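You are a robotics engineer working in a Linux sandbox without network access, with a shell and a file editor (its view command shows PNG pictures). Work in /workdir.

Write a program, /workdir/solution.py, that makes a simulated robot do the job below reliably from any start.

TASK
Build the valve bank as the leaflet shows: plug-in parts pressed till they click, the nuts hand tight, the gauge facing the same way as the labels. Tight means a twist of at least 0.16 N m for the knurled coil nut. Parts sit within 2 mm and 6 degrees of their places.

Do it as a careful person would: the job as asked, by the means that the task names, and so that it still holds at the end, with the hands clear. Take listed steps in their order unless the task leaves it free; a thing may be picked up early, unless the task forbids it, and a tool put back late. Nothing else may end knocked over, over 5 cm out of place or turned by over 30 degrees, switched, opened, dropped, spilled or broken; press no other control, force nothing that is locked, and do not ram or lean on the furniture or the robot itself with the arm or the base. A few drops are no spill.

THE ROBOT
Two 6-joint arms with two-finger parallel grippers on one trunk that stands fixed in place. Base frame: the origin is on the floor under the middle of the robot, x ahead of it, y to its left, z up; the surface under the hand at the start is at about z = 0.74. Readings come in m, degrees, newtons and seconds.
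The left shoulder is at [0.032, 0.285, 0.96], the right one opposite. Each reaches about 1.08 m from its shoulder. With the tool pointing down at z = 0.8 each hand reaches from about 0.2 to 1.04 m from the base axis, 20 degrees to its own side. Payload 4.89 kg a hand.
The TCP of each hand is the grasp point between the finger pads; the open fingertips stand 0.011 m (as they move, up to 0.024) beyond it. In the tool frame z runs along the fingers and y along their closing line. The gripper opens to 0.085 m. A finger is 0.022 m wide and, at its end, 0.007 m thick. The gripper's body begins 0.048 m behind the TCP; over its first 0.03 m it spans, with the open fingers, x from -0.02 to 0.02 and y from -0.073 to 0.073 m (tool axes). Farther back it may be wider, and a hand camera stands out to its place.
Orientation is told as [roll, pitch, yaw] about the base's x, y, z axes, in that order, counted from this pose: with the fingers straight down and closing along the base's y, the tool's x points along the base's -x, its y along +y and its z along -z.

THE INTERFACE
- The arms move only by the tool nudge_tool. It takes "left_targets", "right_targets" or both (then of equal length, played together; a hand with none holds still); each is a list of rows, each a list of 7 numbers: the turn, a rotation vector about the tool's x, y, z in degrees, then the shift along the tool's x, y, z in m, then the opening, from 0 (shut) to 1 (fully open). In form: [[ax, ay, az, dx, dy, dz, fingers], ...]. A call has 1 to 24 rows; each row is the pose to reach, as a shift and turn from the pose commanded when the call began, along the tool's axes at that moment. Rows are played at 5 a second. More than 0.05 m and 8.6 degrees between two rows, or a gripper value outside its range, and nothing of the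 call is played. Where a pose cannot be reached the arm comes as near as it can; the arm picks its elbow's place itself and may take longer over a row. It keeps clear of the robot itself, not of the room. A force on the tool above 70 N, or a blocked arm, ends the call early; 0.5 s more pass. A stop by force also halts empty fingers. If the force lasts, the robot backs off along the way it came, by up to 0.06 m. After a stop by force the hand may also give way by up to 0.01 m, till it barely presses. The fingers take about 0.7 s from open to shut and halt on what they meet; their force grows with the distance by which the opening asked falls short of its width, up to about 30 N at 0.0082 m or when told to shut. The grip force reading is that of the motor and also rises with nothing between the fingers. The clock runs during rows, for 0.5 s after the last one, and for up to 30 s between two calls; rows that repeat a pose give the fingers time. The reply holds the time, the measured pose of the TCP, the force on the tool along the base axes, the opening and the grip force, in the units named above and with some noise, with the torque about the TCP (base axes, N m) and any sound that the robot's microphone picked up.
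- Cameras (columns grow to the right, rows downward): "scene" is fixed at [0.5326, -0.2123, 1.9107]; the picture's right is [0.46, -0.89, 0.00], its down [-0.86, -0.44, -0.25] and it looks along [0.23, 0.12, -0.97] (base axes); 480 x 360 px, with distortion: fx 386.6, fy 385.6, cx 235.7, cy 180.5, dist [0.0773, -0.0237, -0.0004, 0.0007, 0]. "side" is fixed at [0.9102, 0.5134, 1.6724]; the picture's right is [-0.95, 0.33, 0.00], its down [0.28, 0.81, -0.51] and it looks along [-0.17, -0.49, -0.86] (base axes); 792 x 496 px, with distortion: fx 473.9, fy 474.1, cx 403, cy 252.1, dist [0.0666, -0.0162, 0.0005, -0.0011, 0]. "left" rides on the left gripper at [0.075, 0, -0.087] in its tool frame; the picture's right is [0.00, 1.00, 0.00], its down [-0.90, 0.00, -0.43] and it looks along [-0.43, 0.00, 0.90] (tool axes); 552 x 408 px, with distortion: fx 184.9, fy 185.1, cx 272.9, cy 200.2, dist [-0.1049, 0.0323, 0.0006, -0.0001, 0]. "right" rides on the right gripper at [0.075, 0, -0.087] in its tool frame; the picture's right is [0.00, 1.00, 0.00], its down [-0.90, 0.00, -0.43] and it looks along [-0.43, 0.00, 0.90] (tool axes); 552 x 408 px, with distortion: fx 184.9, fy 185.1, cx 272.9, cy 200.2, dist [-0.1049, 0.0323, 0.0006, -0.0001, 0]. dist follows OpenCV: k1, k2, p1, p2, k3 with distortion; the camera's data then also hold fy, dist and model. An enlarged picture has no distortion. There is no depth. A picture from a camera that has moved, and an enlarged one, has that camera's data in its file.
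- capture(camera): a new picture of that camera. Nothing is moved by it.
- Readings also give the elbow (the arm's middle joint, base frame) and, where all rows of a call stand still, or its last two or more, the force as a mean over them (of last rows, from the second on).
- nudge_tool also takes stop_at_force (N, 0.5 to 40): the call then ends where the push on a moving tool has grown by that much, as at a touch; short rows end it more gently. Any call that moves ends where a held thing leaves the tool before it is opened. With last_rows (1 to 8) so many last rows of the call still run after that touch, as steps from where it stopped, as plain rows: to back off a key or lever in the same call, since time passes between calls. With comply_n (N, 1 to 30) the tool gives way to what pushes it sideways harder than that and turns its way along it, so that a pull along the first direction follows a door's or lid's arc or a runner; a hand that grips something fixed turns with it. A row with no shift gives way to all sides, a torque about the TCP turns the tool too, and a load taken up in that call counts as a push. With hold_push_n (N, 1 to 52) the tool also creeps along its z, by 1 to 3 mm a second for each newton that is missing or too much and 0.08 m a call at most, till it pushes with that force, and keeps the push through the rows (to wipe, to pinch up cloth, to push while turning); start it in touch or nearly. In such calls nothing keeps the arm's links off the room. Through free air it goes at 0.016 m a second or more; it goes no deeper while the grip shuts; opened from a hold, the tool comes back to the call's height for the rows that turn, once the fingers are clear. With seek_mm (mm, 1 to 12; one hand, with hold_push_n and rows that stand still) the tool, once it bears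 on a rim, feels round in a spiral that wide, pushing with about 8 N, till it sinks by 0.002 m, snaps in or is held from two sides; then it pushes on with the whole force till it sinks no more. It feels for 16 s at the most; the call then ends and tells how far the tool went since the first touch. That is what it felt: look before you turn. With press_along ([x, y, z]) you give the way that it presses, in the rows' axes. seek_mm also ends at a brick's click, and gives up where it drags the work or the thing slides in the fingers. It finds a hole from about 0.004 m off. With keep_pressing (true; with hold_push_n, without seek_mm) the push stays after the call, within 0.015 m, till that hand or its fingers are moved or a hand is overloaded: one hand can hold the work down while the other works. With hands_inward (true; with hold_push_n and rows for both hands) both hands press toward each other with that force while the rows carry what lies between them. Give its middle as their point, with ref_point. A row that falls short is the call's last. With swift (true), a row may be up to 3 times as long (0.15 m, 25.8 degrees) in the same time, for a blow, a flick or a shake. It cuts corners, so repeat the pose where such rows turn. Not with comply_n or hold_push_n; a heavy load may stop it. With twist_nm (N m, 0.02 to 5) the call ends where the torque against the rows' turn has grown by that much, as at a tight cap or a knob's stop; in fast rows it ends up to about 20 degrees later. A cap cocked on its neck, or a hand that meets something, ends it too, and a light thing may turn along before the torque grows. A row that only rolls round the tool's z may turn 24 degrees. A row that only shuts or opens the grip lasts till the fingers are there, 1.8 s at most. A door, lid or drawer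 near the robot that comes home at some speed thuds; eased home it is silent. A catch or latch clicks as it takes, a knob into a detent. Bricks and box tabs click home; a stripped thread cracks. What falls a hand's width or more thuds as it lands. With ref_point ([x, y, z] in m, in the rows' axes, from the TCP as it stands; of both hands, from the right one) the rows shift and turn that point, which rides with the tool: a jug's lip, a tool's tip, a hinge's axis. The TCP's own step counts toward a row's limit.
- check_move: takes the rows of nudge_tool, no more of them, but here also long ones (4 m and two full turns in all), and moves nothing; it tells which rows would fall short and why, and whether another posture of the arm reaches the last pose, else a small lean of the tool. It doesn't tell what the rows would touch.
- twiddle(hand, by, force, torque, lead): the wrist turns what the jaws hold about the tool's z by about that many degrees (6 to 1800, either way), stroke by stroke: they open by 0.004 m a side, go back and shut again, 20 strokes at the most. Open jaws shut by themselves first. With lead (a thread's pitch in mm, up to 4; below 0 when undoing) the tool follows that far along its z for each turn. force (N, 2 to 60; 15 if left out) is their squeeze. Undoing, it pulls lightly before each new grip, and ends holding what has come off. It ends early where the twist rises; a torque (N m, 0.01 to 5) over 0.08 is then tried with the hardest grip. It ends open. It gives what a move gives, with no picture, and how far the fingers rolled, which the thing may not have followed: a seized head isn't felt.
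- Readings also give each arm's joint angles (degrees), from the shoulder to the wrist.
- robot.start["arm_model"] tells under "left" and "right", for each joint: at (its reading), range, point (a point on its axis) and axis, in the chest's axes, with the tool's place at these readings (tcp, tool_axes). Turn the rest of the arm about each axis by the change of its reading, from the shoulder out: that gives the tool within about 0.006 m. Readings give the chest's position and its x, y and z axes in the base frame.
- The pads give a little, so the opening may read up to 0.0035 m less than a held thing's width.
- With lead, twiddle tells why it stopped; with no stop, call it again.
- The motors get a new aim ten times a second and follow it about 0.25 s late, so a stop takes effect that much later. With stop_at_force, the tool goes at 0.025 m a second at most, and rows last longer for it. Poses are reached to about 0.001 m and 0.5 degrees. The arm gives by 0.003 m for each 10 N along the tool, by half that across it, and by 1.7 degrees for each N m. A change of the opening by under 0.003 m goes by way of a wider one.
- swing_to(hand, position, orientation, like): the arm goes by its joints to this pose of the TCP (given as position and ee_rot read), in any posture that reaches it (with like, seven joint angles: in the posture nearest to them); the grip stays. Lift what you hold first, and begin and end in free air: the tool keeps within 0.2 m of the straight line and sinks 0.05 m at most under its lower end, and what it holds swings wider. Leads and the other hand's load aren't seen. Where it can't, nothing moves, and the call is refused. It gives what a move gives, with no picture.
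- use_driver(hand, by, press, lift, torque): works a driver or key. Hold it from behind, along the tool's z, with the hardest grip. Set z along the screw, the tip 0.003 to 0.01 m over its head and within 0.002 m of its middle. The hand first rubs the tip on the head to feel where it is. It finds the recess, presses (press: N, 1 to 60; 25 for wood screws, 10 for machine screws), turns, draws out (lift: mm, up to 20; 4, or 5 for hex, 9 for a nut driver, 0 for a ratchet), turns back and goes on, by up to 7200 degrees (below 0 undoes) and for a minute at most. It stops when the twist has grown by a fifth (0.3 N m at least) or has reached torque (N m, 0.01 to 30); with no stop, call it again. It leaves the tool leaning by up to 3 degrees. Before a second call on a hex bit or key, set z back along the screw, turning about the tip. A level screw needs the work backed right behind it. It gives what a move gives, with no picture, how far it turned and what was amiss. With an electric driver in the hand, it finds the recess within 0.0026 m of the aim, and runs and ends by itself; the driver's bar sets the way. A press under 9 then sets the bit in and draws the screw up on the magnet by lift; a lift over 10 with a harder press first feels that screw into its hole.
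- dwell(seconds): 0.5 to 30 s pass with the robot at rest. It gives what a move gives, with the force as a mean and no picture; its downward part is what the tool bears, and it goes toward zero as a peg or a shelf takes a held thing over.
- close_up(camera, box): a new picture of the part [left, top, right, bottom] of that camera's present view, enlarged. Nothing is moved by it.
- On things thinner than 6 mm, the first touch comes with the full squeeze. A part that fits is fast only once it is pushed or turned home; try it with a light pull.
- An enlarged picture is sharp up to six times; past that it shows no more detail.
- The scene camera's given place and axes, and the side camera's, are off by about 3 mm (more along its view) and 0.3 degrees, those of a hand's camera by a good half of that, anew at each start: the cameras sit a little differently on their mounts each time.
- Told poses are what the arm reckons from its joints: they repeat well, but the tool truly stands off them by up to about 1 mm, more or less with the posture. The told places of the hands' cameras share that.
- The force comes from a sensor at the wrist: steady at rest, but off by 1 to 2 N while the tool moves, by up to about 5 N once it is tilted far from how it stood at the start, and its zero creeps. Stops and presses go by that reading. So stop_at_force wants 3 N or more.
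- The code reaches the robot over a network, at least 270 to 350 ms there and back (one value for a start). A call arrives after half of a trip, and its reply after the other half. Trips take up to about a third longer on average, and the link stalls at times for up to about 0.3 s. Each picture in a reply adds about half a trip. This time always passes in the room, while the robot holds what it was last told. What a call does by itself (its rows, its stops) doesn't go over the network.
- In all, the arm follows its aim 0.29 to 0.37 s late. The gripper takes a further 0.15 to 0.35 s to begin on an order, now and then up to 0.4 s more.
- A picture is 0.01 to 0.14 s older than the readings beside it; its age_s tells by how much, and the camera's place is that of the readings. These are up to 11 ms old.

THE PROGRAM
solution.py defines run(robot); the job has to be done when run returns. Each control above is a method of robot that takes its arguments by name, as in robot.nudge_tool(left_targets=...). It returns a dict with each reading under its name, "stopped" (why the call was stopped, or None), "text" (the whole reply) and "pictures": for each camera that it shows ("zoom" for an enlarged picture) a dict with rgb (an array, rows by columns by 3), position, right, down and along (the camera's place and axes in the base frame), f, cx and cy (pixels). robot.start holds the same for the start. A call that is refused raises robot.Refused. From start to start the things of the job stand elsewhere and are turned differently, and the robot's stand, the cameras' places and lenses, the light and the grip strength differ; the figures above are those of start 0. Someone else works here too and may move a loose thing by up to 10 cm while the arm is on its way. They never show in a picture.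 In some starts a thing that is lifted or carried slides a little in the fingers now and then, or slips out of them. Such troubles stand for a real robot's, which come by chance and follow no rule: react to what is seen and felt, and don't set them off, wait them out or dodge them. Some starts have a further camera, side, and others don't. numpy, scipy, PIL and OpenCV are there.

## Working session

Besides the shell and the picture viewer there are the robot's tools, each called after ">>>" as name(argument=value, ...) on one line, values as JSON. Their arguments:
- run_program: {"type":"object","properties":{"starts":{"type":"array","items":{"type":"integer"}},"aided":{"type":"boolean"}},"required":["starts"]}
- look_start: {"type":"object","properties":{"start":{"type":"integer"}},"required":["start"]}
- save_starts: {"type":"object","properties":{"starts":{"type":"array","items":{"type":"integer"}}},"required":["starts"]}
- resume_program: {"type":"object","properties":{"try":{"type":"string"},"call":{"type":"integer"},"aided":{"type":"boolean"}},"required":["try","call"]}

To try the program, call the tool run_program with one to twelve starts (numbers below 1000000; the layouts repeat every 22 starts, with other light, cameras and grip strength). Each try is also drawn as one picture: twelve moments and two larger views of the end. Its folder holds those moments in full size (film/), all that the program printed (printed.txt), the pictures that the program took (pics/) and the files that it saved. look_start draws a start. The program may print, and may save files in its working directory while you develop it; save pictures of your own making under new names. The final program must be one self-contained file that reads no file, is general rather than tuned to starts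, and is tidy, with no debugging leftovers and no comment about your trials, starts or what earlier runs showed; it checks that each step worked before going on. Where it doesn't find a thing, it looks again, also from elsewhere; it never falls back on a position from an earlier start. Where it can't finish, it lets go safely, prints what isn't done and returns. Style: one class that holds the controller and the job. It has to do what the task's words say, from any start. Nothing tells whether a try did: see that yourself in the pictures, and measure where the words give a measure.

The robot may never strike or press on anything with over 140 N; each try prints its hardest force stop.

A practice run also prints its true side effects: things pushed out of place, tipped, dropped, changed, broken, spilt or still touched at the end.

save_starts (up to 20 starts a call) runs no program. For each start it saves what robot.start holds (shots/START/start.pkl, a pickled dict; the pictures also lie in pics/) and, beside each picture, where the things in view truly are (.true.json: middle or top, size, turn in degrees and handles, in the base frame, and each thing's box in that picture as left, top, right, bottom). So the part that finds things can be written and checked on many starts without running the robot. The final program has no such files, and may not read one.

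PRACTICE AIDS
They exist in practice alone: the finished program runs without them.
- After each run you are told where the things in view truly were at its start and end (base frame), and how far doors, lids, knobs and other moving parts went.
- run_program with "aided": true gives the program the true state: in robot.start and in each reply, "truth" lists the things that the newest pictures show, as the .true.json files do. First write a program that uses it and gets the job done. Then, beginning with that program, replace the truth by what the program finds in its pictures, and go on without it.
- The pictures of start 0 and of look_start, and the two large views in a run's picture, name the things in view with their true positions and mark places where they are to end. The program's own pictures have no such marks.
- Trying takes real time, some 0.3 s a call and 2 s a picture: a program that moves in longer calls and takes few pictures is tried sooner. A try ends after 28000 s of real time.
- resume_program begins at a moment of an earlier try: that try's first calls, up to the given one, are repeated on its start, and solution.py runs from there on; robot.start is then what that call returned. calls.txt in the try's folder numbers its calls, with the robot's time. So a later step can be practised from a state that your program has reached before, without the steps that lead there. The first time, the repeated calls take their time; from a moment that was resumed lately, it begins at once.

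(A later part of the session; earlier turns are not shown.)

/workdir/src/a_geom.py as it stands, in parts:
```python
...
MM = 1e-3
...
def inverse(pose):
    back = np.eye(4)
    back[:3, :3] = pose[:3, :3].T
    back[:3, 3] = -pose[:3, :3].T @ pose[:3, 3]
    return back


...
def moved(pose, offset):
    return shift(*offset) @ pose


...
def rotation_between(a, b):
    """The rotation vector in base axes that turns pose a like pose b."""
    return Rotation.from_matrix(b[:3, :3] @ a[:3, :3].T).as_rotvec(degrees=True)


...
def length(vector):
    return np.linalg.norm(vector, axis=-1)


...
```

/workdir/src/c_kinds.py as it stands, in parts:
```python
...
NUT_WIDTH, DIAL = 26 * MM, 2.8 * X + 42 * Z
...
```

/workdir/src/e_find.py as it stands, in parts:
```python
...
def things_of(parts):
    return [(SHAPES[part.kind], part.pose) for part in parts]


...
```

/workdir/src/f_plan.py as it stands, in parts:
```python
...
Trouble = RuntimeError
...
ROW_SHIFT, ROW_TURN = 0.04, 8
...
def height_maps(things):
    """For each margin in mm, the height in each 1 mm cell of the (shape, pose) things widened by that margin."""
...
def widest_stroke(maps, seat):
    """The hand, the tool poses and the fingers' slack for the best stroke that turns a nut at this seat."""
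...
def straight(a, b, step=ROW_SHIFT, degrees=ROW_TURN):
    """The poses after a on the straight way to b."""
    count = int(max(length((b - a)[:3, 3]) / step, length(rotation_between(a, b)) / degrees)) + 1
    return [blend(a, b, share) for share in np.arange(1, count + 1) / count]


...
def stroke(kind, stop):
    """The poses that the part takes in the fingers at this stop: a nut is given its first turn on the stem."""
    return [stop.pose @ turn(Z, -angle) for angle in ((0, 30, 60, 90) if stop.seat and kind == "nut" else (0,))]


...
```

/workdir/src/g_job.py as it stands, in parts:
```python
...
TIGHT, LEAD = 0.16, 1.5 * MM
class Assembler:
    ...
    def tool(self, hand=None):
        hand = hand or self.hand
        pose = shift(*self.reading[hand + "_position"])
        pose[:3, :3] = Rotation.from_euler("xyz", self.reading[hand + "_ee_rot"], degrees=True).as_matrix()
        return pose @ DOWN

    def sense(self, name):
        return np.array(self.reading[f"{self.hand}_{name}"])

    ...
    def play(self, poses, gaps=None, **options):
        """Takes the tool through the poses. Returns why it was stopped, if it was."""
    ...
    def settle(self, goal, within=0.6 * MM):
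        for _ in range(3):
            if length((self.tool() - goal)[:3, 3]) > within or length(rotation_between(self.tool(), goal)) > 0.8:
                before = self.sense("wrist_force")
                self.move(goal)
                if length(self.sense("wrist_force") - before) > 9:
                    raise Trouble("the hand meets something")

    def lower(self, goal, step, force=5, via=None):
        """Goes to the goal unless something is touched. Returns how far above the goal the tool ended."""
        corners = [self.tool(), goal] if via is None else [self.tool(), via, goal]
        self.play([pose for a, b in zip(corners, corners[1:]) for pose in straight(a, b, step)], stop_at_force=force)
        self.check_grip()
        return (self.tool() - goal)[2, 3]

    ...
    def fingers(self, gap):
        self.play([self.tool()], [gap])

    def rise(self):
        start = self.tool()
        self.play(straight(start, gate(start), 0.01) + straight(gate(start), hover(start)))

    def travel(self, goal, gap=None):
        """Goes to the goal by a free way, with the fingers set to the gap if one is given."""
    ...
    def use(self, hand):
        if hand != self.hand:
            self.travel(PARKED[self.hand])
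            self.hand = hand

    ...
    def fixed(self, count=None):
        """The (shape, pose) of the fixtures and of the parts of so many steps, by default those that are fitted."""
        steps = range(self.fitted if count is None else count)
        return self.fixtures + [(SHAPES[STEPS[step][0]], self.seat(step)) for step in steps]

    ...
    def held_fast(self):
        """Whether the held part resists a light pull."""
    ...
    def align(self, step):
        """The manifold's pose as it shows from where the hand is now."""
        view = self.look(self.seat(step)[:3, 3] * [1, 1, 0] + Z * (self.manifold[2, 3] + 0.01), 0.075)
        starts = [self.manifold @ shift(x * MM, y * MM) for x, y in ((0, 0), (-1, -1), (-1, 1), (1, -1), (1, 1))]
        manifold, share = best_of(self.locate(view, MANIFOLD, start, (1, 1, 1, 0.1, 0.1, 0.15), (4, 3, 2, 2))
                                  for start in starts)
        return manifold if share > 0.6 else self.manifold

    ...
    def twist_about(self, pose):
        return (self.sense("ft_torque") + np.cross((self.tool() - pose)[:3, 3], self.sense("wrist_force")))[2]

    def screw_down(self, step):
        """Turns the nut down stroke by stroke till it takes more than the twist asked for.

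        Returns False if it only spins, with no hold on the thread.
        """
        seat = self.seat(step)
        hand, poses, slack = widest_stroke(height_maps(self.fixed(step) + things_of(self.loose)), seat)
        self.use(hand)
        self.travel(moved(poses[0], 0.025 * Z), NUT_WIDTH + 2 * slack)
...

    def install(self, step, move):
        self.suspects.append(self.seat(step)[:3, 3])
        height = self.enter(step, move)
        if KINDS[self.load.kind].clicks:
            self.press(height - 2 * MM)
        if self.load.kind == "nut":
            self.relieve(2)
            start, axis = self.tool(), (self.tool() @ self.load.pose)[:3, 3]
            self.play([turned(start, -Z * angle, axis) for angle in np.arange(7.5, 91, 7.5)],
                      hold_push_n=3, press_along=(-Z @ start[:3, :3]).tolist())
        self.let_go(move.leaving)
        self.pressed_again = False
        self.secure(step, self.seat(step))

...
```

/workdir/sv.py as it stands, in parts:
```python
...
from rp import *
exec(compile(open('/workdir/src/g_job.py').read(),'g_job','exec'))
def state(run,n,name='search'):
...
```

```bash
cd /workdir; cat t16.py; python3 t16.py 024 2>&1 | cut -c1-260 | head -80; cat hooks.py
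```

```text
import re,glob,sys
from collections import Counter,defaultdict
H=defaultdict(list); A=defaultdict(Counter); P=Counter(); S=Counter(); TW=[]; mx=[]
for f in sorted(glob.glob(f'/workdir/runs/{sys.argv[1]}_*/log.txt')):
    run=f.split('/')[-2]; kind=None; n=0; tw=[]; F=0; sounds=Counter()
    for l in open(f).read().split('\n')+['STEP 99 end #']:
        if l.startswith('STEP'):
            if kind: A[kind][n]+=1
            if kind=='nut': TW.append((run[-2:],[round(a-b,2) for a,b in zip(tw[::2],tw[1::2])][-3:],len(tw)//2))
            kind=re.match(r'STEP \d+ (.*?) #',l)[1].split()[-1]; n=0; tw=[]
        if 'travel<bring<enter' in l or 'move<enter<' in l: n+= 'move<enter<' in l
        if l.startswith('HEIGHT'): H[kind].append(float(l.split()[-3]))
        if 'lower<press_on_top' in l: P[kind]+=1
        if l.startswith('    twist'): tw.append(float(l.split()[1]))
        m=re.search(r' F \[([^\]]*)\]',l)
        if m: F=max(F,max(abs(float(x)) for x in m[1].split()))
        for s in re.findall('snap|pop|crack|thud',l): sounds[s]+=1
    print(run,'maxF',F,dict(sounds))
for k in H: print(k,'retries',dict(A[k]),'press',P[k],'height %.1f..%.1f'%(min(H[k]),max(H[k])))
print(TW)
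024_start67 maxF 16.1 {'snap': 8}
024_start68 maxF 16.0 {'snap': 8}
024_start69 maxF 14.1 {'snap': 8}
024_start70 maxF 15.4 {'snap': 8}
024_start72 maxF 17.6 {'snap': 8}
024_start73 maxF 16.8 {'snap': 8}
024_start74 maxF 17.6 {'snap': 8}
024_start75 maxF 14.3 {'snap': 8}
024_start76 maxF 15.1 {'snap': 8}
024_start77 maxF 15.4 {'snap': 8}
024_start80 maxF 14.5 {'snap': 8}
024_start81 maxF 15.2 {'snap': 8}
gasket retries {0: 46, 1: 2} press 0 height -0.6..0.5
valve retries {0: 35, 1: 1} press 0 height -0.8..0.6
block retries {0: 12} press 0 height -0.4..0.5
coil retries {0: 31, 1: 4, 2: 1} press 5 height -0.4..3.0
nut retries {0: 36} press 0 height -0.5..0.6
silencer retries {0: 24} press 0 height -0.2..0.5
coupling retries {0: 12} press 1 height 0.1..2.3
gauge retries {0: 12} press 0 height -0.0..0.5
[('67', [0.04, 0.21, 0.22], 18), ('67', [0.01, 0.19, 0.19], 13), ('67', [0.04, 0.23, 0.22], 13), ('68', [0.01, 0.3, 0.38], 18), ('68', [0.01, 0.33, 0.37], 13), ('68', [0.01, 0.34, 0.34], 13), ('69', [0.05, 0.19, 0.21], 18), ('69', [0.01, 0.2, 0.2], 13), ('69',

# ======== development hooks
import pickle,time,traceback,sys,os
np.set_printoptions(precision=1,suppress=True,linewidth=200)
NAMES={id(v):k for k,v in SHAPES.items()}; NAMES.update({id(MANIFOLD):'manifold',id(RACK):'rack',id(HOLDER):'holder',id(LEAFLET):'leaflet'}); FITLOG=open('fits.pkl','wb')
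LOG=open('log.txt','w'); DEV=Record(n=0,calls=0,last=None,chaos=0,drops=Counter(),t0=time.time())
def log(*a): print(*a,file=LOG,flush=True)
def draw(view,form,pose,s=1.5,im=None):
    if im is None: im=cv2.resize(view.rgb[:,:,::-1],None,fx=s,fy=s,interpolation=cv2.INTER_CUBIC)
    for u in model_edges(view,form,pose)[1]: cv2.circle(im,(int(round(((u[0]+.5)*s-.5)*16)),int(round(((u[1]+.5)*s-.5)*16))),10,(0,255,255),-1,cv2.LINE_AA,4)
    return im
def hook(name):
    def deco(f):
        old=getattr(Assembler,name); setattr(Assembler,name,lambda s,*a,**k:f(old,s,*a,**k)); return f
    return deco
def callers(n):
    f=sys._getframe(2); who=[]
    while f and len(who)<n:
        if f.f_code.co_name[0] not in '_<' and f.f_code.co_name not in('play','call','best_of'): who.append(f.f_code.co_name)
        f=f.f_back
    return who
def dump(s,name,**more):
    state={k:v for k,v in vars(s).items() if k not in('robot','lenses','fixtures','reading')}
    state['reading']={k:v for k,v in s.reading.items() if k!='pictures'}
    state['fixtures']=[(NAMES[id(f)],p) for f,p in s.fixtures]
    state['lenses']={h:{k:(v if k!='rgb' else np.zeros(v.shape[:2]+(0,))) for k,v in L.items()} for h,L in s.lenses.items()}
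    pickle.dump({**state,**more},open('%s%04d.pkl'%(name,DEV.calls),'wb'))
@hook('call')
def _(old,s,control,**k):
    old(s,control,**k); DEV.calls+=1; r=s.reading; h=s.hand
    log('  #%d %.0fs'%(DEV.calls,r['time']),'<'.join(callers(3)),h[0],np.array(r[h+'_position'])*1000,np.array(r[h+'_ee_rot']),'F',np.array(r[h+'_wrist_force']),'Tz',r[h+'_ft_torque'][2],'gap %.1f'%(r[h+'_finger_gap']*1000),r[h+'_gripper_force'],r.get('heard') or '',(r['stopped'] or '')[:110])
@hook('look')
def _(old,s,*a):
    v=old(s,*a); DEV.calls+=1; v.n=DEV.calls; v.gap=s.sense('finger_gap'); return v
_fit=fit
def fit(views,form,pose,spread,axes=np.eye(4),reaches=(10,6,4,3,2,2)):
    T,q=_fit(views,form,pose,spread,axes,reaches)
    if len(views)==1 and not hasattr(views[0],'paint') and hasattr(views[0],'n'):
        v=views[0]; name=NAMES.get(id(form),'pads'); key=(v.n,name)
        if DEV.last is None or DEV.last[0]!=key:
            pickle.dump(dict(n=v.n,name=name,pose=v.pose,tool=v.tool,focal=v.focal,centre=v.centre,gap=v.gap,hand=v.hand,who=callers(5),
                blockers=[(NAMES.get(id(f),'gripper'),p) for f,p in v.blockers],start=pose,spread=spread,axes=axes,reaches=reaches,got=T,share=q),FITLOG); FITLOG.flush()
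        if DEV.last is None or DEV.last[0]!=key or q>DEV.last[1]:
            DEV.last=(key,q)
            if name not in('manifold','pads') or q<0.7: cv2.imwrite('o%04d_%s.jpg'%(v.n,name.replace(' ','')),draw(v,form,T))
            log('    fit#%d'%v.n,name,'%.2f'%q,T[:3,3]*1000,'d',(carry(T,form.middle)-carry(pose,form.middle))*1000,rotation_between(pose,T))
    return T,q
@hook('take')
def _(old,s,m):
    dump(s,'state')
    a,b=m.source@m.grip.pose,m.target.pose@m.grip.pose
    log('TAKE after #%d'%DEV.calls,m.part.kind+'T'*m.part.tumbled,m.hand,m.source[:3,3]*1000,'->',m.target.pose[:3,3]*1000,'seat' if m.target.seat else 'stop','tilt %.0f>%.0f w%.0f gc%.1f'%(angle_of(-a[2,2]),angle_of(-b[2,2]),m.grip.width*1000,m.grip.cost),'slack',m.taking*1000,m.leaving*1000,'cost %.2f'%m.cost,m.moves)
    return old(s,m)
@hook('make_room')
def _(old,s,p,g):
    dump(s,'state'); log('ROOM #%d'%DEV.calls,p.kind); return old(s,p,g)
@hook('drag')
def _(old,s,p):
    log('DRAG #%d'%DEV.calls,brief(s,p)); n=len(s.drags)
    try: return old(s,p)
    finally: log('DRAGGED',[(w*1000).round() for _,w in s.drags[n:]])
@hook('height_in_seat')
def _(old,s,*a):
    r=old(s,*a); log('HEIGHT',STEPS[a[0]][0],round(r*1000,1),'due',s.clicks_due); return r
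@hook('follow_slip')
def _(old,s,*k):
    a=s.load.pose; r=old(s,*k); b=s.load.pose; m=SHAPES[s.load.kind].middle
    if a is not b: log('SLIP',k,s.load.kind,(carry(b,m)-carry(a,m))*1000,rotation_between(a,b))
    return r
@hook('twist_about')
def _(old,s,p):
    r=old(s,p); log('    twist %.3f'%r); return r
@hook('held_fast')
def _(old,s):
    r=old(s); log('FAST',r); return r
def brief(s,p):
    L=inverse(s.manifold)@p.pose; m=SHAPES[p.kind].middle
    return '%s%s %s up%s m%.2f'%(p.kind,'T'*p.tumbled,(carry(L,m)*1000).round().astype(int).tolist(),L[:3,2].round(2).tolist(),p.merit)
@hook('search')
def _(old,s,views):
    dump(s,'search',views=[dict(n=v.n,pose=v.pose,tool=v.tool,focal=v.focal,centre=v.centre,gap=v.gap,hand=v.hand) for v in views])
    before=list(s.loose); t=time.time(); old(s,views)
    new=[p for p in s.loose if all(q.kind!=p.kind or length((q.pose-p.pose)[:3,3])>0.003 for q in before)]
    log('SEARCH #%d'%DEV.calls,len(views),'views %.0fs'%(time.time()-t),'new:',[brief(s,p) for p in new],'low:',[brief(s,p) for p in s.loose if p.merit<0.55 and all(p is not q for q in new)],'missing',s.missing())
    if len(views)<8:
        ims=[]
        for v in views[:5]:
            im=draw(v,SHAPES['nut'],shift(z=-9),1)
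            for p in new: draw(v,SHAPES[p.kind],p.pose,1,im)
            ims.append(im)
        if ims: cv2.imwrite('r%04d.jpg'%DEV.calls,np.hstack(ims))
@hook('withdraw')
def _(old,s):
    log('WITHDRAW'); return old(s)
@hook('complete')
def _(old,s,step):
    log('STEP %d'%(step+1),STEPS[step][0],'#%d real %.0fs'%(DEV.calls,time.time()-DEV.t0)); return old(s,step)
_print=print
def print(*a,**k):
    _print(*a,**k)
    if not k: _print('TROUBLE #%d'%DEV.calls,*a,file=LOG,flush=True)
```

```bash
cd /workdir; python3 t16.py 024 2>&1 | tail -1 | fold -w 250; grep -n "STEP 13" runs/024_start77/log.txt; awk '/STEP 13/,/STEP 14/' runs/024_start77/log.txt | tail -42 | cut -c1-220
```

```text
[('67', [0.04, 0.21, 0.22], 18), ('67', [0.01, 0.19, 0.19], 13), ('67', [0.04, 0.23, 0.22], 13), ('68', [0.01, 0.3, 0.38], 18), ('68', [0.01, 0.33, 0.37], 13), ('68', [0.01, 0.34, 0.34], 13), ('69', [0.05, 0.19, 0.21], 18), ('69', [0.01, 0.2, 0.2], 1
3), ('69', [0.05, 0.18, 0.16], 13), ('70', [0.03, 0.22, 0.3], 13), ('70', [0.05, 0.21, 0.29], 13), ('70', [0.02, 0.34, 0.22], 13), ('72', [0.0, 0.35, 0.21], 18), ('72', [0.02, 0.28, 0.35], 13), ('72', [0.04, 0.35, 0.4], 13), ('73', [0.02, 0.2, 0.2], 
13), ('73', [0.03, 0.23, 0.26], 13), ('73', [0.03, 0.21, 0.23], 13), ('74', [0.02, 0.22, 0.23], 13), ('74', [0.01, 0.25, 0.19], 13), ('74', [0.02, 0.22, 0.22], 13), ('75', [0.18, 0.15, 0.18], 19), ('75', [0.19, 0.16, 0.17], 14), ('75', [0.2, 0.12, 0.
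14], 16), ('76', [0.03, 0.34, 0.33], 13), ('76', [0.03, 0.28, 0.38], 13), ('76', [0.03, 0.42, 0.28], 13), ('77', [0.13, 0.11, 0.14], 22), ('77', [0.15, 0.14, 0.15], 15), ('77', [0.13, 0.16, 0.13], 14), ('80', [0.01, 0.24, 0.23], 13), ('80', [0.03, 0.
22, 0.21], 13), ('80', [0.03, 0.23, 0.22], 13), ('81', [0.19, 0.18, 0.16], 14), ('81', [0.16, 0.17, 0.2], 14), ('81', [0.17, 0.16, 0.18], 15)]
564:STEP 13 nut #450 real 1455s
  #542 1165s fingers<screw_down<secure r [900.1 -91.8 855.5] [ -0.3  -6.1 102.9] F [ 1.3 -0.9 -0.3] Tz 0.01 gap 25.9 20.6  
  #543 1171s screw_down<secure<install r [899.9 -91.5 855.1] [ -0.1  -6.  -73.3] F [ 1.1  1.6 -0.6] Tz -0.03 gap 25.9 20.6  
    twist -0.031
  #544 1174s fingers<screw_down<secure r [899.8 -91.5 856. ] [ -0.1  -6.  -73.3] F [ 1.8  0.4 -0.6] Tz -0.03 gap 36.0 0.0  
    twist -0.031
  #545 1179s screw_down<secure<install r [899.6 -92.2 856.1] [ -0.1  -6.  103.2] F [ 1.4 -0.5  0. ] Tz 0.01 gap 36.0 0.0  
  #546 1181s fingers<screw_down<secure r [899.8 -92.1 855.9] [  0.   -6.  103.1] F [ 2.  -0.7 -0.9] Tz 0.0 gap 25.9 20.7  
  #547 1187s screw_down<secure<install r [900.2 -91.3 855.5] [ -0.1  -6.  -72.8] F [ 0.9  0.  -1.4] Tz 0.15 gap 25.9 21.0  
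    twist 0.149
  #548 1189s fingers<screw_down<secure r [900.2 -91.3 855.5] [ -0.1  -6.  -73.1] F [ 1.6  0.3 -1.6] Tz -0.03 gap 36.5 0.1  
    twist -0.031
  #549 1194s screw_down<secure<install r [899.8 -91.7 856.2] [ -0.3  -5.9 102.7] F [ 1.9  0.  -0.3] Tz 0.02 gap 36.5 0.0  
  #550 1196s fingers<screw_down<secure r [899.9 -91.8 855.7] [ -0.3  -5.9 102.7] F [ 2.2 -0.5 -0.3] Tz 0.04 gap 25.9 21.2  
  #551 1205s screw_down<secure<install r [899.7 -91.7 855.9] [  0.1  -5.9 -72.8] F [1.1 0.9 0.5] Tz 0.13 gap 25.9 21.1  
    twist 0.129
  #552 1206s fingers<screw_down<secure r [899.7 -91.7 855.9] [  0.1  -5.9 -72.8] F [ 0.8 -0.1 -1.5] Tz -0.02 gap 36.5 0.0  
    twist -0.020
  #553 1212s screw_down<secure<install r [900.1 -92.9 855.3] [  0.3  -6.2 102.9] F [ 2.5  0.5 -0.5] Tz 0.03 gap 36.5 0.1  
  #554 1213s move<settle<screw_down r [899.6 -91.3 856.6] [  0.   -5.9 102.9] F [ 2.  -0.5 -1. ] Tz 0.02 gap 36.5 0.0  
  #555 1214s move<settle<screw_down r [900.2 -92.  856.6] [  0.   -5.9 102.9] F [ 1.3  0.3 -1.1] Tz 0.02 gap 36.5 0.1  
  #556 1216s fingers<screw_down<secure r [899.9 -91.9 856.6] [  0.1  -5.9 102.9] F [-0.1  0.7 -1.1] Tz 0.02 gap 25.9 21.2  
  #557 1217s screw_down<secure<install r [899.8 -92.2 856.1] [-0.1 -6.1 88.7] F [ 1.8  0.5 -1.4] Tz -0.12 gap 25.9 20.6  stopped in row 3 (right hand): the torque grew by the amount asked; the commanded pose is now the m
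  #558 1219s screw_down<secure<install r [899.5 -91.7 855.8] [-0.1 -6.1 55.8] F [ 1.9  0.  -1.4] Tz 0.16 gap 25.9 21.2  
    twist 0.159
  #559 1221s fingers<screw_down<secure r [899.5 -91.8 855.9] [-0.1 -6.1 55.6] F [ 2.   0.1 -1.3] Tz 0.02 gap 36.0 0.0  
    twist 0.019
  #560 1223s screw_down<secure<install r [900.7 -92.  855.8] [  0.1  -6.4 102.8] F [ 1.5  0.8 -1.6] Tz 0.02 gap 36.0 0.0  
  #561 1224s move<settle<screw_down r [899.7 -91.6 857. ] [  0.   -5.6 102.7] F [ 2.5  0.8 -1.1] Tz 0.02 gap 36.0 0.0  
  #562 1225s move<settle<screw_down r [899.2 -92.1 855.2] [ -0.3  -6.  103.3] F [ 2.1  0.6 -2. ] Tz 0.03 gap 36.0 0.0  
  #563 1227s move<settle<screw_down r [900.7 -92.  856.6] [  0.   -6.3 102.7] F [ 1.8  1.1 -1.3] Tz 0.02 gap 36.0 0.2  
  #564 1228s fingers<screw_down<secure r [900.2 -92.1 856.5] [  0.4  -6.1 102.7] F [ 3.1  0.4 -2. ] Tz 0.01 gap 25.9 20.6  
  #565 1231s screw_down<secure<install r [899.6 -91.8 856. ] [-0.4 -6.3 72. ] F [ 1.5  0.7 -0.4] Tz -0.19 gap 25.9 21.2  stopped in row 5 (right hand): the torque grew by the amount asked; the commanded pose is now the m
  #566 1233s screw_down<secure<install r [899.5 -91.9 856. ] [ 0.1 -6.1 39.8] F [ 1.9  1.1 -1.1] Tz 0.15 gap 25.9 20.8  
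    twist 0.149
  #567 1234s fingers<screw_down<secure r [899.5 -92.1 856. ] [ 0.1 -6.1 39.5] F [ 1.6  1.  -1.1] Tz 0.0 gap 36.0 0.1  
    twist -0.001
  #568 1236s rise<screw_down<secure r [899.7 -92.  900.7] [ 0.1 -6.1 39.5] F [ 1.4  0.3 -0.7] Tz 0.0 gap 36.0 0.1  
    fit#569 manifold 0.99 [ 899.9 -120.7  768.3] d [-0.4  0.3  0.3] [-0.   0.   0.1]
    fit#569 manifold 0.99 [ 899.9 -120.8  768.3] d [0.5 1.2 0.3] [-0.   0.   0.1]
    fit#570 nut 0.69 [900.  -91.6 827.6] d [0.  0.2 0.3] [-0.1  0.1 -0.2]
HEIGHT nut 0.3 due 0
STEP 14 nut #570 real 1890s
```

```bash
cd /workdir; cp -r src old/src_024b; python3 - <<'EOF'
p='src/g_job.py'
s=open(p).read()
a=s.index('    def screw_down(self, step):')
b=s.index('    def install(self, step, move):')
new='''    def stroke(self, seat, poses, gap, **options):
        """Grips the nut, turns it through the poses and goes back open.

        Returns the twist that was left on the nut at the end, and whether the turn was stopped by its twist.
        """
        def reached():
            return np.argmin([length(rotation_between(self.tool(), pose)) for pose in poses[:-1]])

        self.settle(poses[0], 0.8 * MM)
        self.fingers(0)
        if abs(self.sense("finger_gap") - NUT_WIDTH) > 4 * MM:
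            raise Trouble("the nut isn't between the fingers")
        firm = "torque" in str(self.play(poses[1:], **options))
        if firm:  # The wrist swings back after such a stop, and the nut must not be left with a turn that way.
            onward = poses[reached() + 1:][:4]
            self.play(straight(self.tool(), onward[0]) + onward[1:])
        twist = self.twist_about(seat)
        self.fingers(gap)
        twist -= self.twist_about(seat)
        self.play(poses[reached()::-1])
        return twist, firm

    def screw_down(self, step):
        """Turns the nut down stroke by stroke till it takes more than the twist asked for.

        Returns False if it only spins, with no hold on the thread.
        """
        seat = self.seat(step)
        hand, poses, slack = widest_stroke(height_maps(self.fixed(step) + things_of(self.loose)), seat)
        gap, sweep = NUT_WIDTH + 2 * slack, ROW_TURN * (len(poses) - 1)
        self.use(hand)
        self.travel(moved(poses[0], 0.025 * Z), gap)
        correction = self.align(step) @ inverse(self.manifold)
        poses = [moved(correction @ pose, Z * (MM + LEAD * ROW_TURN / 360 * (len(poses) - number)))
                 for number, pose in enumerate(poses)]
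        if self.lower(poses[0], 4 * MM) > 2 * MM:
            raise Trouble("the fingers touch something on the way to the nut")
        options, twists = dict(hold_push_n=3, press_along=(-Z @ poses[0][:3, :3]).tolist()), [0]
        for _ in range(int(3200 / sweep) + 6):
            twist, firm = self.stroke(seat, poses, gap, **options)
            twists.append(max(twist, 1.3 * TIGHT * firm))
            if min(twists[-2:]) > 1.25 * TIGHT or min(twists[-6:]) > 0.65 * TIGHT and max(twists[-6:]) > TIGHT:
                if twist < 1.5 * TIGHT:  # Fingers that slip this early still take the nut a little farther each time.
                    for _ in range(int(np.ceil(600 / sweep))):
                        self.stroke(seat, poses, gap)
                self.rise()
                return True
            options = dict(twist_nm=1.3 * TIGHT)
        self.fingers(0)
        if self.held_fast():
            raise Trouble("the nut doesn't get tight")
        self.lower(poses[0], 2 * MM)
        self.fingers(gap)
        self.rise()
        return False

'''
open(p,'w').write(s[:a]+new+s[b:])
EOF
awk 'length>120{print FILENAME": "FNR}' src/*.py; cat src/a_geom.py src/b_shapes.py src/c_arm.py
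```

```text
"""Builds the valve bank of the leaflet: gaskets, valves, blanking block, coils, nuts, silencers, coupling, gauge.

Lengths are in metres and angles in degrees, except that shapes are drawn in millimetres. A pose is a 4 x 4 matrix.
"""
import re
from collections import Counter
from contextlib import suppress
from functools import lru_cache, partial
from itertools import product
from types import SimpleNamespace as Record

import cv2
import numpy as np
from scipy.spatial import ConvexHull
from scipy.spatial.transform import Rotation

MM = 1e-3
X, Y, Z = np.eye(3)


# ---------------------------------------------------------------- poses

def shift(x=0.0, y=0.0, z=0.0):
    pose = np.eye(4)
    pose[:3, 3] = x, y, z
    return pose


def turn(axis, degrees=1):
    pose = np.eye(4)
    pose[:3, :3] = Rotation.from_rotvec(np.asarray(axis, float) * degrees, degrees=True).as_matrix()
    return pose


def frame(y, z, origin=(0, 0, 0)):
    """The pose with this z axis whose y axis is as near to y as it can be."""
    pose = shift(*origin)
    x = unit(np.cross(y, z))
    pose[:3, :3] = np.stack([x, np.cross(unit(z), x), unit(z)], 1)
    return pose


def inverse(pose):
    back = np.eye(4)
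    back[:3, :3] = pose[:3, :3].T
    back[:3, 3] = -pose[:3, :3].T @ pose[:3, 3]
    return back


def carry(pose, points):
    return points @ pose[:3, :3].T + pose[:3, 3]


def moved(pose, offset):
    return shift(*offset) @ pose


def turned(pose, rotation, about=None):
    """The pose turned by a rotation vector in base axes about a point, by default its own origin."""
    about = pose[:3, 3] if about is None else about
    return shift(*about) @ turn(rotation) @ shift(*-about) @ pose


def rotation_between(a, b):
    """The rotation vector in base axes that turns pose a like pose b."""
    return Rotation.from_matrix(b[:3, :3] @ a[:3, :3].T).as_rotvec(degrees=True)


def blend(a, b, share):
    return moved(turned(a, rotation_between(a, b) * share), (b - a)[:3, 3] * share)


def heading(vector):
    return np.degrees(np.arctan2(vector[..., 1], vector[..., 0]))


def toward(degrees):
    return np.array([np.cos(np.radians(degrees)), np.sin(np.radians(degrees)), 0])


def wrap(degrees, period=360):
    return (degrees + period / 2) % period - period / 2


def length(vector):
    return np.linalg.norm(vector, axis=-1)


def unit(vector):
    return np.asarray(vector) / (length(vector)[..., None] + 1e-12)


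def angle_of(cosine):
    return np.degrees(np.arccos(np.clip(cosine, -1, 1)))


# ---------------------------------------------------------------- shapes

def circle(radius, z, x=0, y=0, sides=32):
    angle = np.linspace(0, 2 * np.pi, sides, endpoint=False)
    return np.stack([x + radius * np.cos(angle), y + radius * np.sin(angle), np.full(sides, z)], 1)


def rectangle(half_x, half_y, z, x=0, y=0, radius=0):
    angles = np.radians([0, 30, 60, 90] if radius else [0])
    return np.array([(x + sx * (half_x - radius) + radius * np.cos(angle + k * np.pi / 2),
                      y + sy * (half_y - radius) + radius * np.sin(angle + k * np.pi / 2), z)
                     for k, (sx, sy) in enumerate([(1, 1), (-1, 1), (-1, -1), (1, -1)]) for angle in angles])


def lathe(*profile, x=0, y=0, sides=32):
    return np.vstack([circle(radius, z, x, y, sides) for radius, z in profile])


def slab(half_x, half_y, low, high, radius=0, bevel=0):
    levels = [(bevel, low), (0, low + bevel), (0, high - bevel), (bevel, high)]
    return np.vstack([rectangle(half_x - cut, half_y - cut, z, radius=max(radius - cut, 0)) for cut, z in levels])


def box(xs, ys, zs):
    return np.array(list(product(xs, ys, zs)), float)


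def along_x(corners, z):
    """Lays a solid that was drawn along z along x, at the height z."""
    return corners[:, [2, 0, 1]] + [0, 0, z]


def edge_samples(corners, hull):
    """Ends, face normals and sharpness of each edge of a convex solid."""
    normals = hull.equations[:, :3]
    return [(*corners[np.intersect1d(hull.simplices[face], hull.simplices[other])], normals[face], normals[other],
             normals[face] @ normals[other] < 0.3)
            for face, others in enumerate(hull.neighbors) for other in others[others > face]
            if normals[face] @ normals[other] < 0.9999]


def skin_samples(corners, hull, spacing):
    """Evenly spread points on a convex solid, each followed by the normal there."""
    samples = []
    for face, plane in zip(corners[hull.simplices], hull.equations):
        steps = int(length(face - np.roll(face, 1, 0)).max() / spacing * 1.5) + 1
        shares = np.array([(a, b, steps - a - b) for a in range(steps + 1) for b in range(steps + 1 - a)]) / steps
        samples.append(np.hstack([shares @ face, np.tile(plane[:3], (len(shares), 1))]))
    samples = np.vstack(samples)
    return samples[np.unique(np.round(samples[:, :3] / spacing), axis=0, return_index=True)[1]]


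def shape(*solids, marks=(), bores=(), spacing=1.0):
    """A rigid thing made of (colour, corners) convex solids, with samples of its edges and skin.

    marks are flat outlines that show on it, bores the places of its holes along z.
    """
    made = Record(colours=[colour for colour, _ in solids], corners=[], planes=[],
                  bores=np.reshape(bores, (-1, 2)) * MM)
    edges, skin = [], []
    for number, (_, corners) in enumerate(solids):
        hull = ConvexHull(corners)
        made.corners.append(corners[hull.vertices] * MM)
        made.planes.append(np.unique(hull.equations.round(5), axis=0) * [1, 1, 1, MM])
        edges += edge_samples(corners, hull)
        skin.append(np.pad(skin_samples(corners, hull, 2.5 * spacing), ((0, 0), (0, 1)), constant_values=number))
    for outline in marks:
        normal = unit(np.cross(outline[1] - outline[0], outline[2] - outline[1]))
        edges += [(a, b, normal, normal, True) for a, b in zip(outline, np.roll(outline, -1, 0))]
    samples = []
    for a, b, first, second, sharp in edges:
        count = int(np.ceil(length(b - a) / spacing))
        samples += [(*(a + (b - a) * (k + 0.5) / count) * MM, *unit(b - a), *first, *second, sharp,
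                     length(b - a) / count / spacing) for k in range(count)]
    samples, skin = np.array(samples), np.vstack(skin)
    made.points, made.tangents, made.first, made.second = np.split(samples[:, :12], 4, axis=1)
    made.sharp, made.weights = samples[:, 12] > 0, samples[:, 13]
    skin = skin[depth_in(made, skin[:, :3] * MM + skin[:, 3:6] * 0.2 * MM) < 0]
    made.skin, made.normals, made.solid = skin[:, :3] * MM, skin[:, 3:6], skin[:, 6].astype(int)
    made.hull = np.vstack(made.corners)
    made.middle = (made.hull.min(0) + made.hull.max(0)) / 2
    made.radius = length(made.hull - made.middle).max()
    return made


def depth_in(form, points):
    """How deep the points lie inside the shape; below zero outside."""
    return -np.min([(points @ planes[:, :3].T + planes[:, 3]).max(-1) for planes in form.planes], 0)


def hides(form, points, eye, margin):
    """Which points lie behind the shape, grown by the margin, as seen from the eye, all in the shape's frame."""
    hidden = np.zeros(len(points), bool)
    for planes in form.planes:
        if (planes[:, :3] @ eye + planes[:, 3]).max() < 0.01:
            continue
        depth = points @ planes[:, :3].T + planes[:, 3] - margin
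        rate = (eye - points) @ planes[:, :3].T
        crossing = -depth / np.where(np.abs(rate) < 1e-12, 1e-12, rate)
        enters = np.where(rate < 0, crossing, 0).max(1)
        leaves = np.where(rate >= 0, crossing, 1).min(1)
        hidden |= np.maximum(enters, 0) < np.minimum(leaves, 1)
    return hidden


# ---------------------------------------------------------------- the things of the job

STEM = ("brass", lathe((2.9, 0), (3.9, 1.2), (3.9, 11)))
STATIONS = {"red": 87, "blue": 29, "green": -29, "dark": -87}
PORTS = [(22, -148), (-22, -148), (-24, 146), (18, 146)]
PINS = [(-14, 0), (14, 0)]


def manifold_shape():
    pins = [(x, y) for x, _ in PINS for y in STATIONS.values()]
    labels = [(colour, box((-43.5, -36.5), (y - 17, y + 17), (0, 0.1))) for colour, y in STATIONS.items()]
    plates = [(colour, box((-45.1, -45), (y - 20, y + 20), (-19.5, -6.7))) for colour, y in STATIONS.items()]
    return shape(("metal", slab(45, 180, -26, 0, 4, 0.9)), *labels, *plates,
                 *[("brass", lathe((3.9, 0), (3.9, 9.5), (2.6, 11), x=x, y=y, sides=24)) for x, y in pins],
                 marks=[circle(1.85, 11, x, y, 16) for x, y in pins], bores=PORTS, spacing=1.5)


def valve_shape(colour):
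    fittings = [("brass", along_x(lathe((6.3, side * a), (6.3, side * b), sides=6)[:, [1, 0, 2]], 15))
                for side in (-1, 1) for a, b in ((26, 29), (32.5, 36))]
    return shape((colour, slab(26, 15, 0, 26, 2, 0.6)), ("metal", lathe((5, 26), (5, 55))),
                 ("metal", lathe((4, 55), (4, 65.5), (2.8, 67))), *fittings, bores=PINS)


TABLE = 0.74
MANIFOLD = manifold_shape()
RACK = shape(("wood", slab(35, 110, 0, 8)),
             *[("wood", box((-27, 27), (y - 8, y + 8), (8, 17))) for y in (-84, -28, 28, 84)], spacing=2)
RACK.weights[RACK.points[:, 2] > 8.01 * MM] = 1e-6  # The gaskets cover its ribs.
HOLDER = shape(("wood", slab(65, 90, 0, 18, 3)), spacing=2)
LEAFLET = shape(("white", np.array([(x, y, z) for y in (-210, 210) for x, z in ((0, 0), (160, 0), (160, 268))])),
                spacing=4)
SHAPES = {
    "gasket": shape(("orange", slab(27, 16, 0, 3, 4)), bores=PINS,
                    marks=[circle(4.63, z, x, sides=24)[::way] for x, _ in PINS for z, way in ((3, 1), (0, -1))]),
    **{colour + " valve": valve_shape(colour) for colour in ("red", "blue", "green")},
    "blanking block": shape(("dark", slab(26, 15, 0, 16, 2, 0.6)), bores=PINS,
                            marks=[circle(radius, z, x, sides=16)[::way] for x, _ in PINS
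                                   for radius, z, way in ((3, 16, 1), (4.6, 0, -1))]),
    "coil": shape(("dark", lathe((15, 0), (16, 1), (16, 8.5))), ("metal", lathe((16.15, 8.5), (16.15, 21))),
                  ("dark", lathe((16, 21), (16, 29), (15, 30))), bores=[(0, 0)]),
    "nut": shape(("yellow", lathe((12.55, 0), (13.15, 0.6), (13.15, 11.4), (12.55, 12))), bores=[(0, 0)],
                 marks=[circle(5.4, 12), circle(5.4, 0)[::-1]]),
    "silencer": shape(STEM, ("brass", lathe((9.1, 11), (9.1, 18), sides=6)),
                      ("orange", lathe((7.45, 18), (7.45, 30.2), (5.1, 42), (4.1, 43)))),
    "coupling": shape(STEM, ("brass", lathe((9.3, 11), (9.3, 19.7), sides=6)),
                      ("metal", lathe((7.15, 19.7), (7.15, 32))), ("red", lathe((7, 32), (7, 35.7))),
                      marks=[circle(3.1, 35.7)]),
    "gauge": shape(STEM, ("brass", lathe((7, 11), (7, 22), sides=6)),
                   ("dark", along_x(lathe((19.1, -8.1), (20.9, -6.6), (20.9, 13), (20.3, 13.7)), 42)),
                   ("white", along_x(lathe((18.6, -8.3), (18.6, -8.1)), 42))),
}


# ---------------------------------------------------------------- the arms and grippers

SIDES = {"left": 1, "right": -1}
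DOWN = np.diag([-1.0, 1, -1, 1])
CAMERA = shift(0.0751, 0, -0.0874) @ turn(Y, -25.52) @ turn(Z, 90)
FULL_GAP = 0.0853
SHOULDER = np.array([0.06, 0.42, 0.96])
UPPER_ARM, FOREARM, WRIST_ASIDE, WRIST_AHEAD, WRIST_TO_TCP = 0.425, 0.392, 0.134, 0.1, 0.242


def tip_reach(gap):
    """How far the fingertips stand beyond the TCP at this opening."""
    return np.sqrt(0.0575 ** 2 - (0.037 - (FULL_GAP - gap) / 2) ** 2) - 0.0332


def pad_solids(gap):
    inner, tip = gap / 2 / MM, tip_reach(gap) / MM
    corner = [(5.9 + 5.1 * np.cos(angle), tip - 5.1 + 5.1 * np.sin(angle)) for angle in np.linspace(0, np.pi / 2, 5)]
    outline = [(way * x, z) for way in (-1, 1) for x, z in [(11, tip - 37.4), *corner]]
    return [("dark", np.array([(x, side * y, z) for y in (inner, inner + 6.55) for x, z in outline]))
            for side in (-1, 1)]


@lru_cache(maxsize=None)
def gripper(gap_mm):
    """The gripper with its camera, in the tool frame."""
    inner, tip = gap_mm / 2, tip_reach(gap_mm * MM) / MM
    elbow_y, elbow_z = np.interp(gap_mm, (0, 34, 85), (55, 61, 66)), np.interp(gap_mm, (0, 34, 85), (-66, -74, -90))
    finger = [(11, [(inner, tip), (inner + 7, tip), (inner, tip - 38), (inner + 7, tip - 38)]),
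              (8, [(inner + 7, tip - 5), (inner + 12.5, tip - 8), (inner + 7, tip - 40), (inner + 13.5, tip - 40)]),
              (13.5, [(inner + 7, tip - 38), (inner + 28, tip - 46), (inner + 32, tip - 52), (inner + 7, tip - 54),
                      (elbow_y + 7, elbow_z + 3), (elbow_y + 5, elbow_z - 7), (30, -90)]),
              (19.5, [(inner + 1, tip - 41), (inner + 12, tip - 39), (inner + 14, tip - 47), (7, -80), (19, -86)])]
    solids = [np.array([(x, side * y, z) for x in (-half, half) for y, z in outline])
              for half, outline in finger for side in (-1, 1)]
    solids += [np.vstack([box((-16, 16), (-21, 21), (-48,)), box((-20, 20), (-42, 42), (-78, -98))]),
               lathe((38, -96), (40, -200), sides=12), box((-58, -30), (-19, 19), (-82, -126)),
               np.array([(x, y, z) for y in (-22, 22) for x, z in ((65, -92), (87, -82), (100, -108), (77, -120))]),
               box((36, 70), (-8, 8), (-102, -129))]
    return shape(*[("dark", corners) for corners in solids], spacing=2.8)


def posture(hand, poses):
    """How the arm stands for each of the tool poses, with its elbow up."""
    side = SIDES[hand]
    shoulder = SHOULDER * [1, side, 1]
    axis = poses[..., :3, 2]
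    wrist = poses[..., :3, 3] - WRIST_TO_TCP * axis
    away = wrist - shoulder
    swing = np.radians(heading(away)) + side * np.arcsin(np.minimum(WRIST_ASIDE / length(away[..., :2]), 1))
    ahead = np.stack([np.cos(swing), np.sin(swing), np.zeros_like(swing)], -1)
    aside = np.cross(Z, ahead)
    outward = unit(np.cross(axis, aside))
    reach = wrist - WRIST_AHEAD * outward - shoulder
    span = np.hypot((reach * ahead).sum(-1), reach[..., 2])
    bend = angle_of((span ** 2 - UPPER_ARM ** 2 - FOREARM ** 2) / (2 * UPPER_ARM * FOREARM))
    rise = np.arctan2(reach[..., 2], (reach * ahead).sum(-1)) + np.radians(bend) * FOREARM / (UPPER_ARM + FOREARM)
    elbow = shoulder + UPPER_ARM * (np.cos(rise)[..., None] * ahead + np.sin(rise)[..., None] * Z)
    roll = np.degrees(np.arctan2((poses[..., :3, 1] * outward).sum(-1), -(poses[..., :3, 0] * outward).sum(-1)))
    return Record(bend=bend, roll=roll, lean=90 - angle_of((axis * aside).sum(-1)), wrist=wrist, outward=outward,
                  knuckle=shoulder + reach, outer=side * aside, elbow=elbow, ahead=ahead)


def reachable(hand, poses, least_bend=14):
    arm = posture(hand, poses)
    return (arm.bend > least_bend) & (arm.bend < 150) & (np.abs(arm.roll) < 170) & (np.abs(arm.lean) < 62)


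def with_roll(hand, pose, roll):
    """The pose rolled about the tool's axis till the arm's last joint stands at this angle."""
    return pose @ turn(Z, roll - posture(hand, pose).roll)
```

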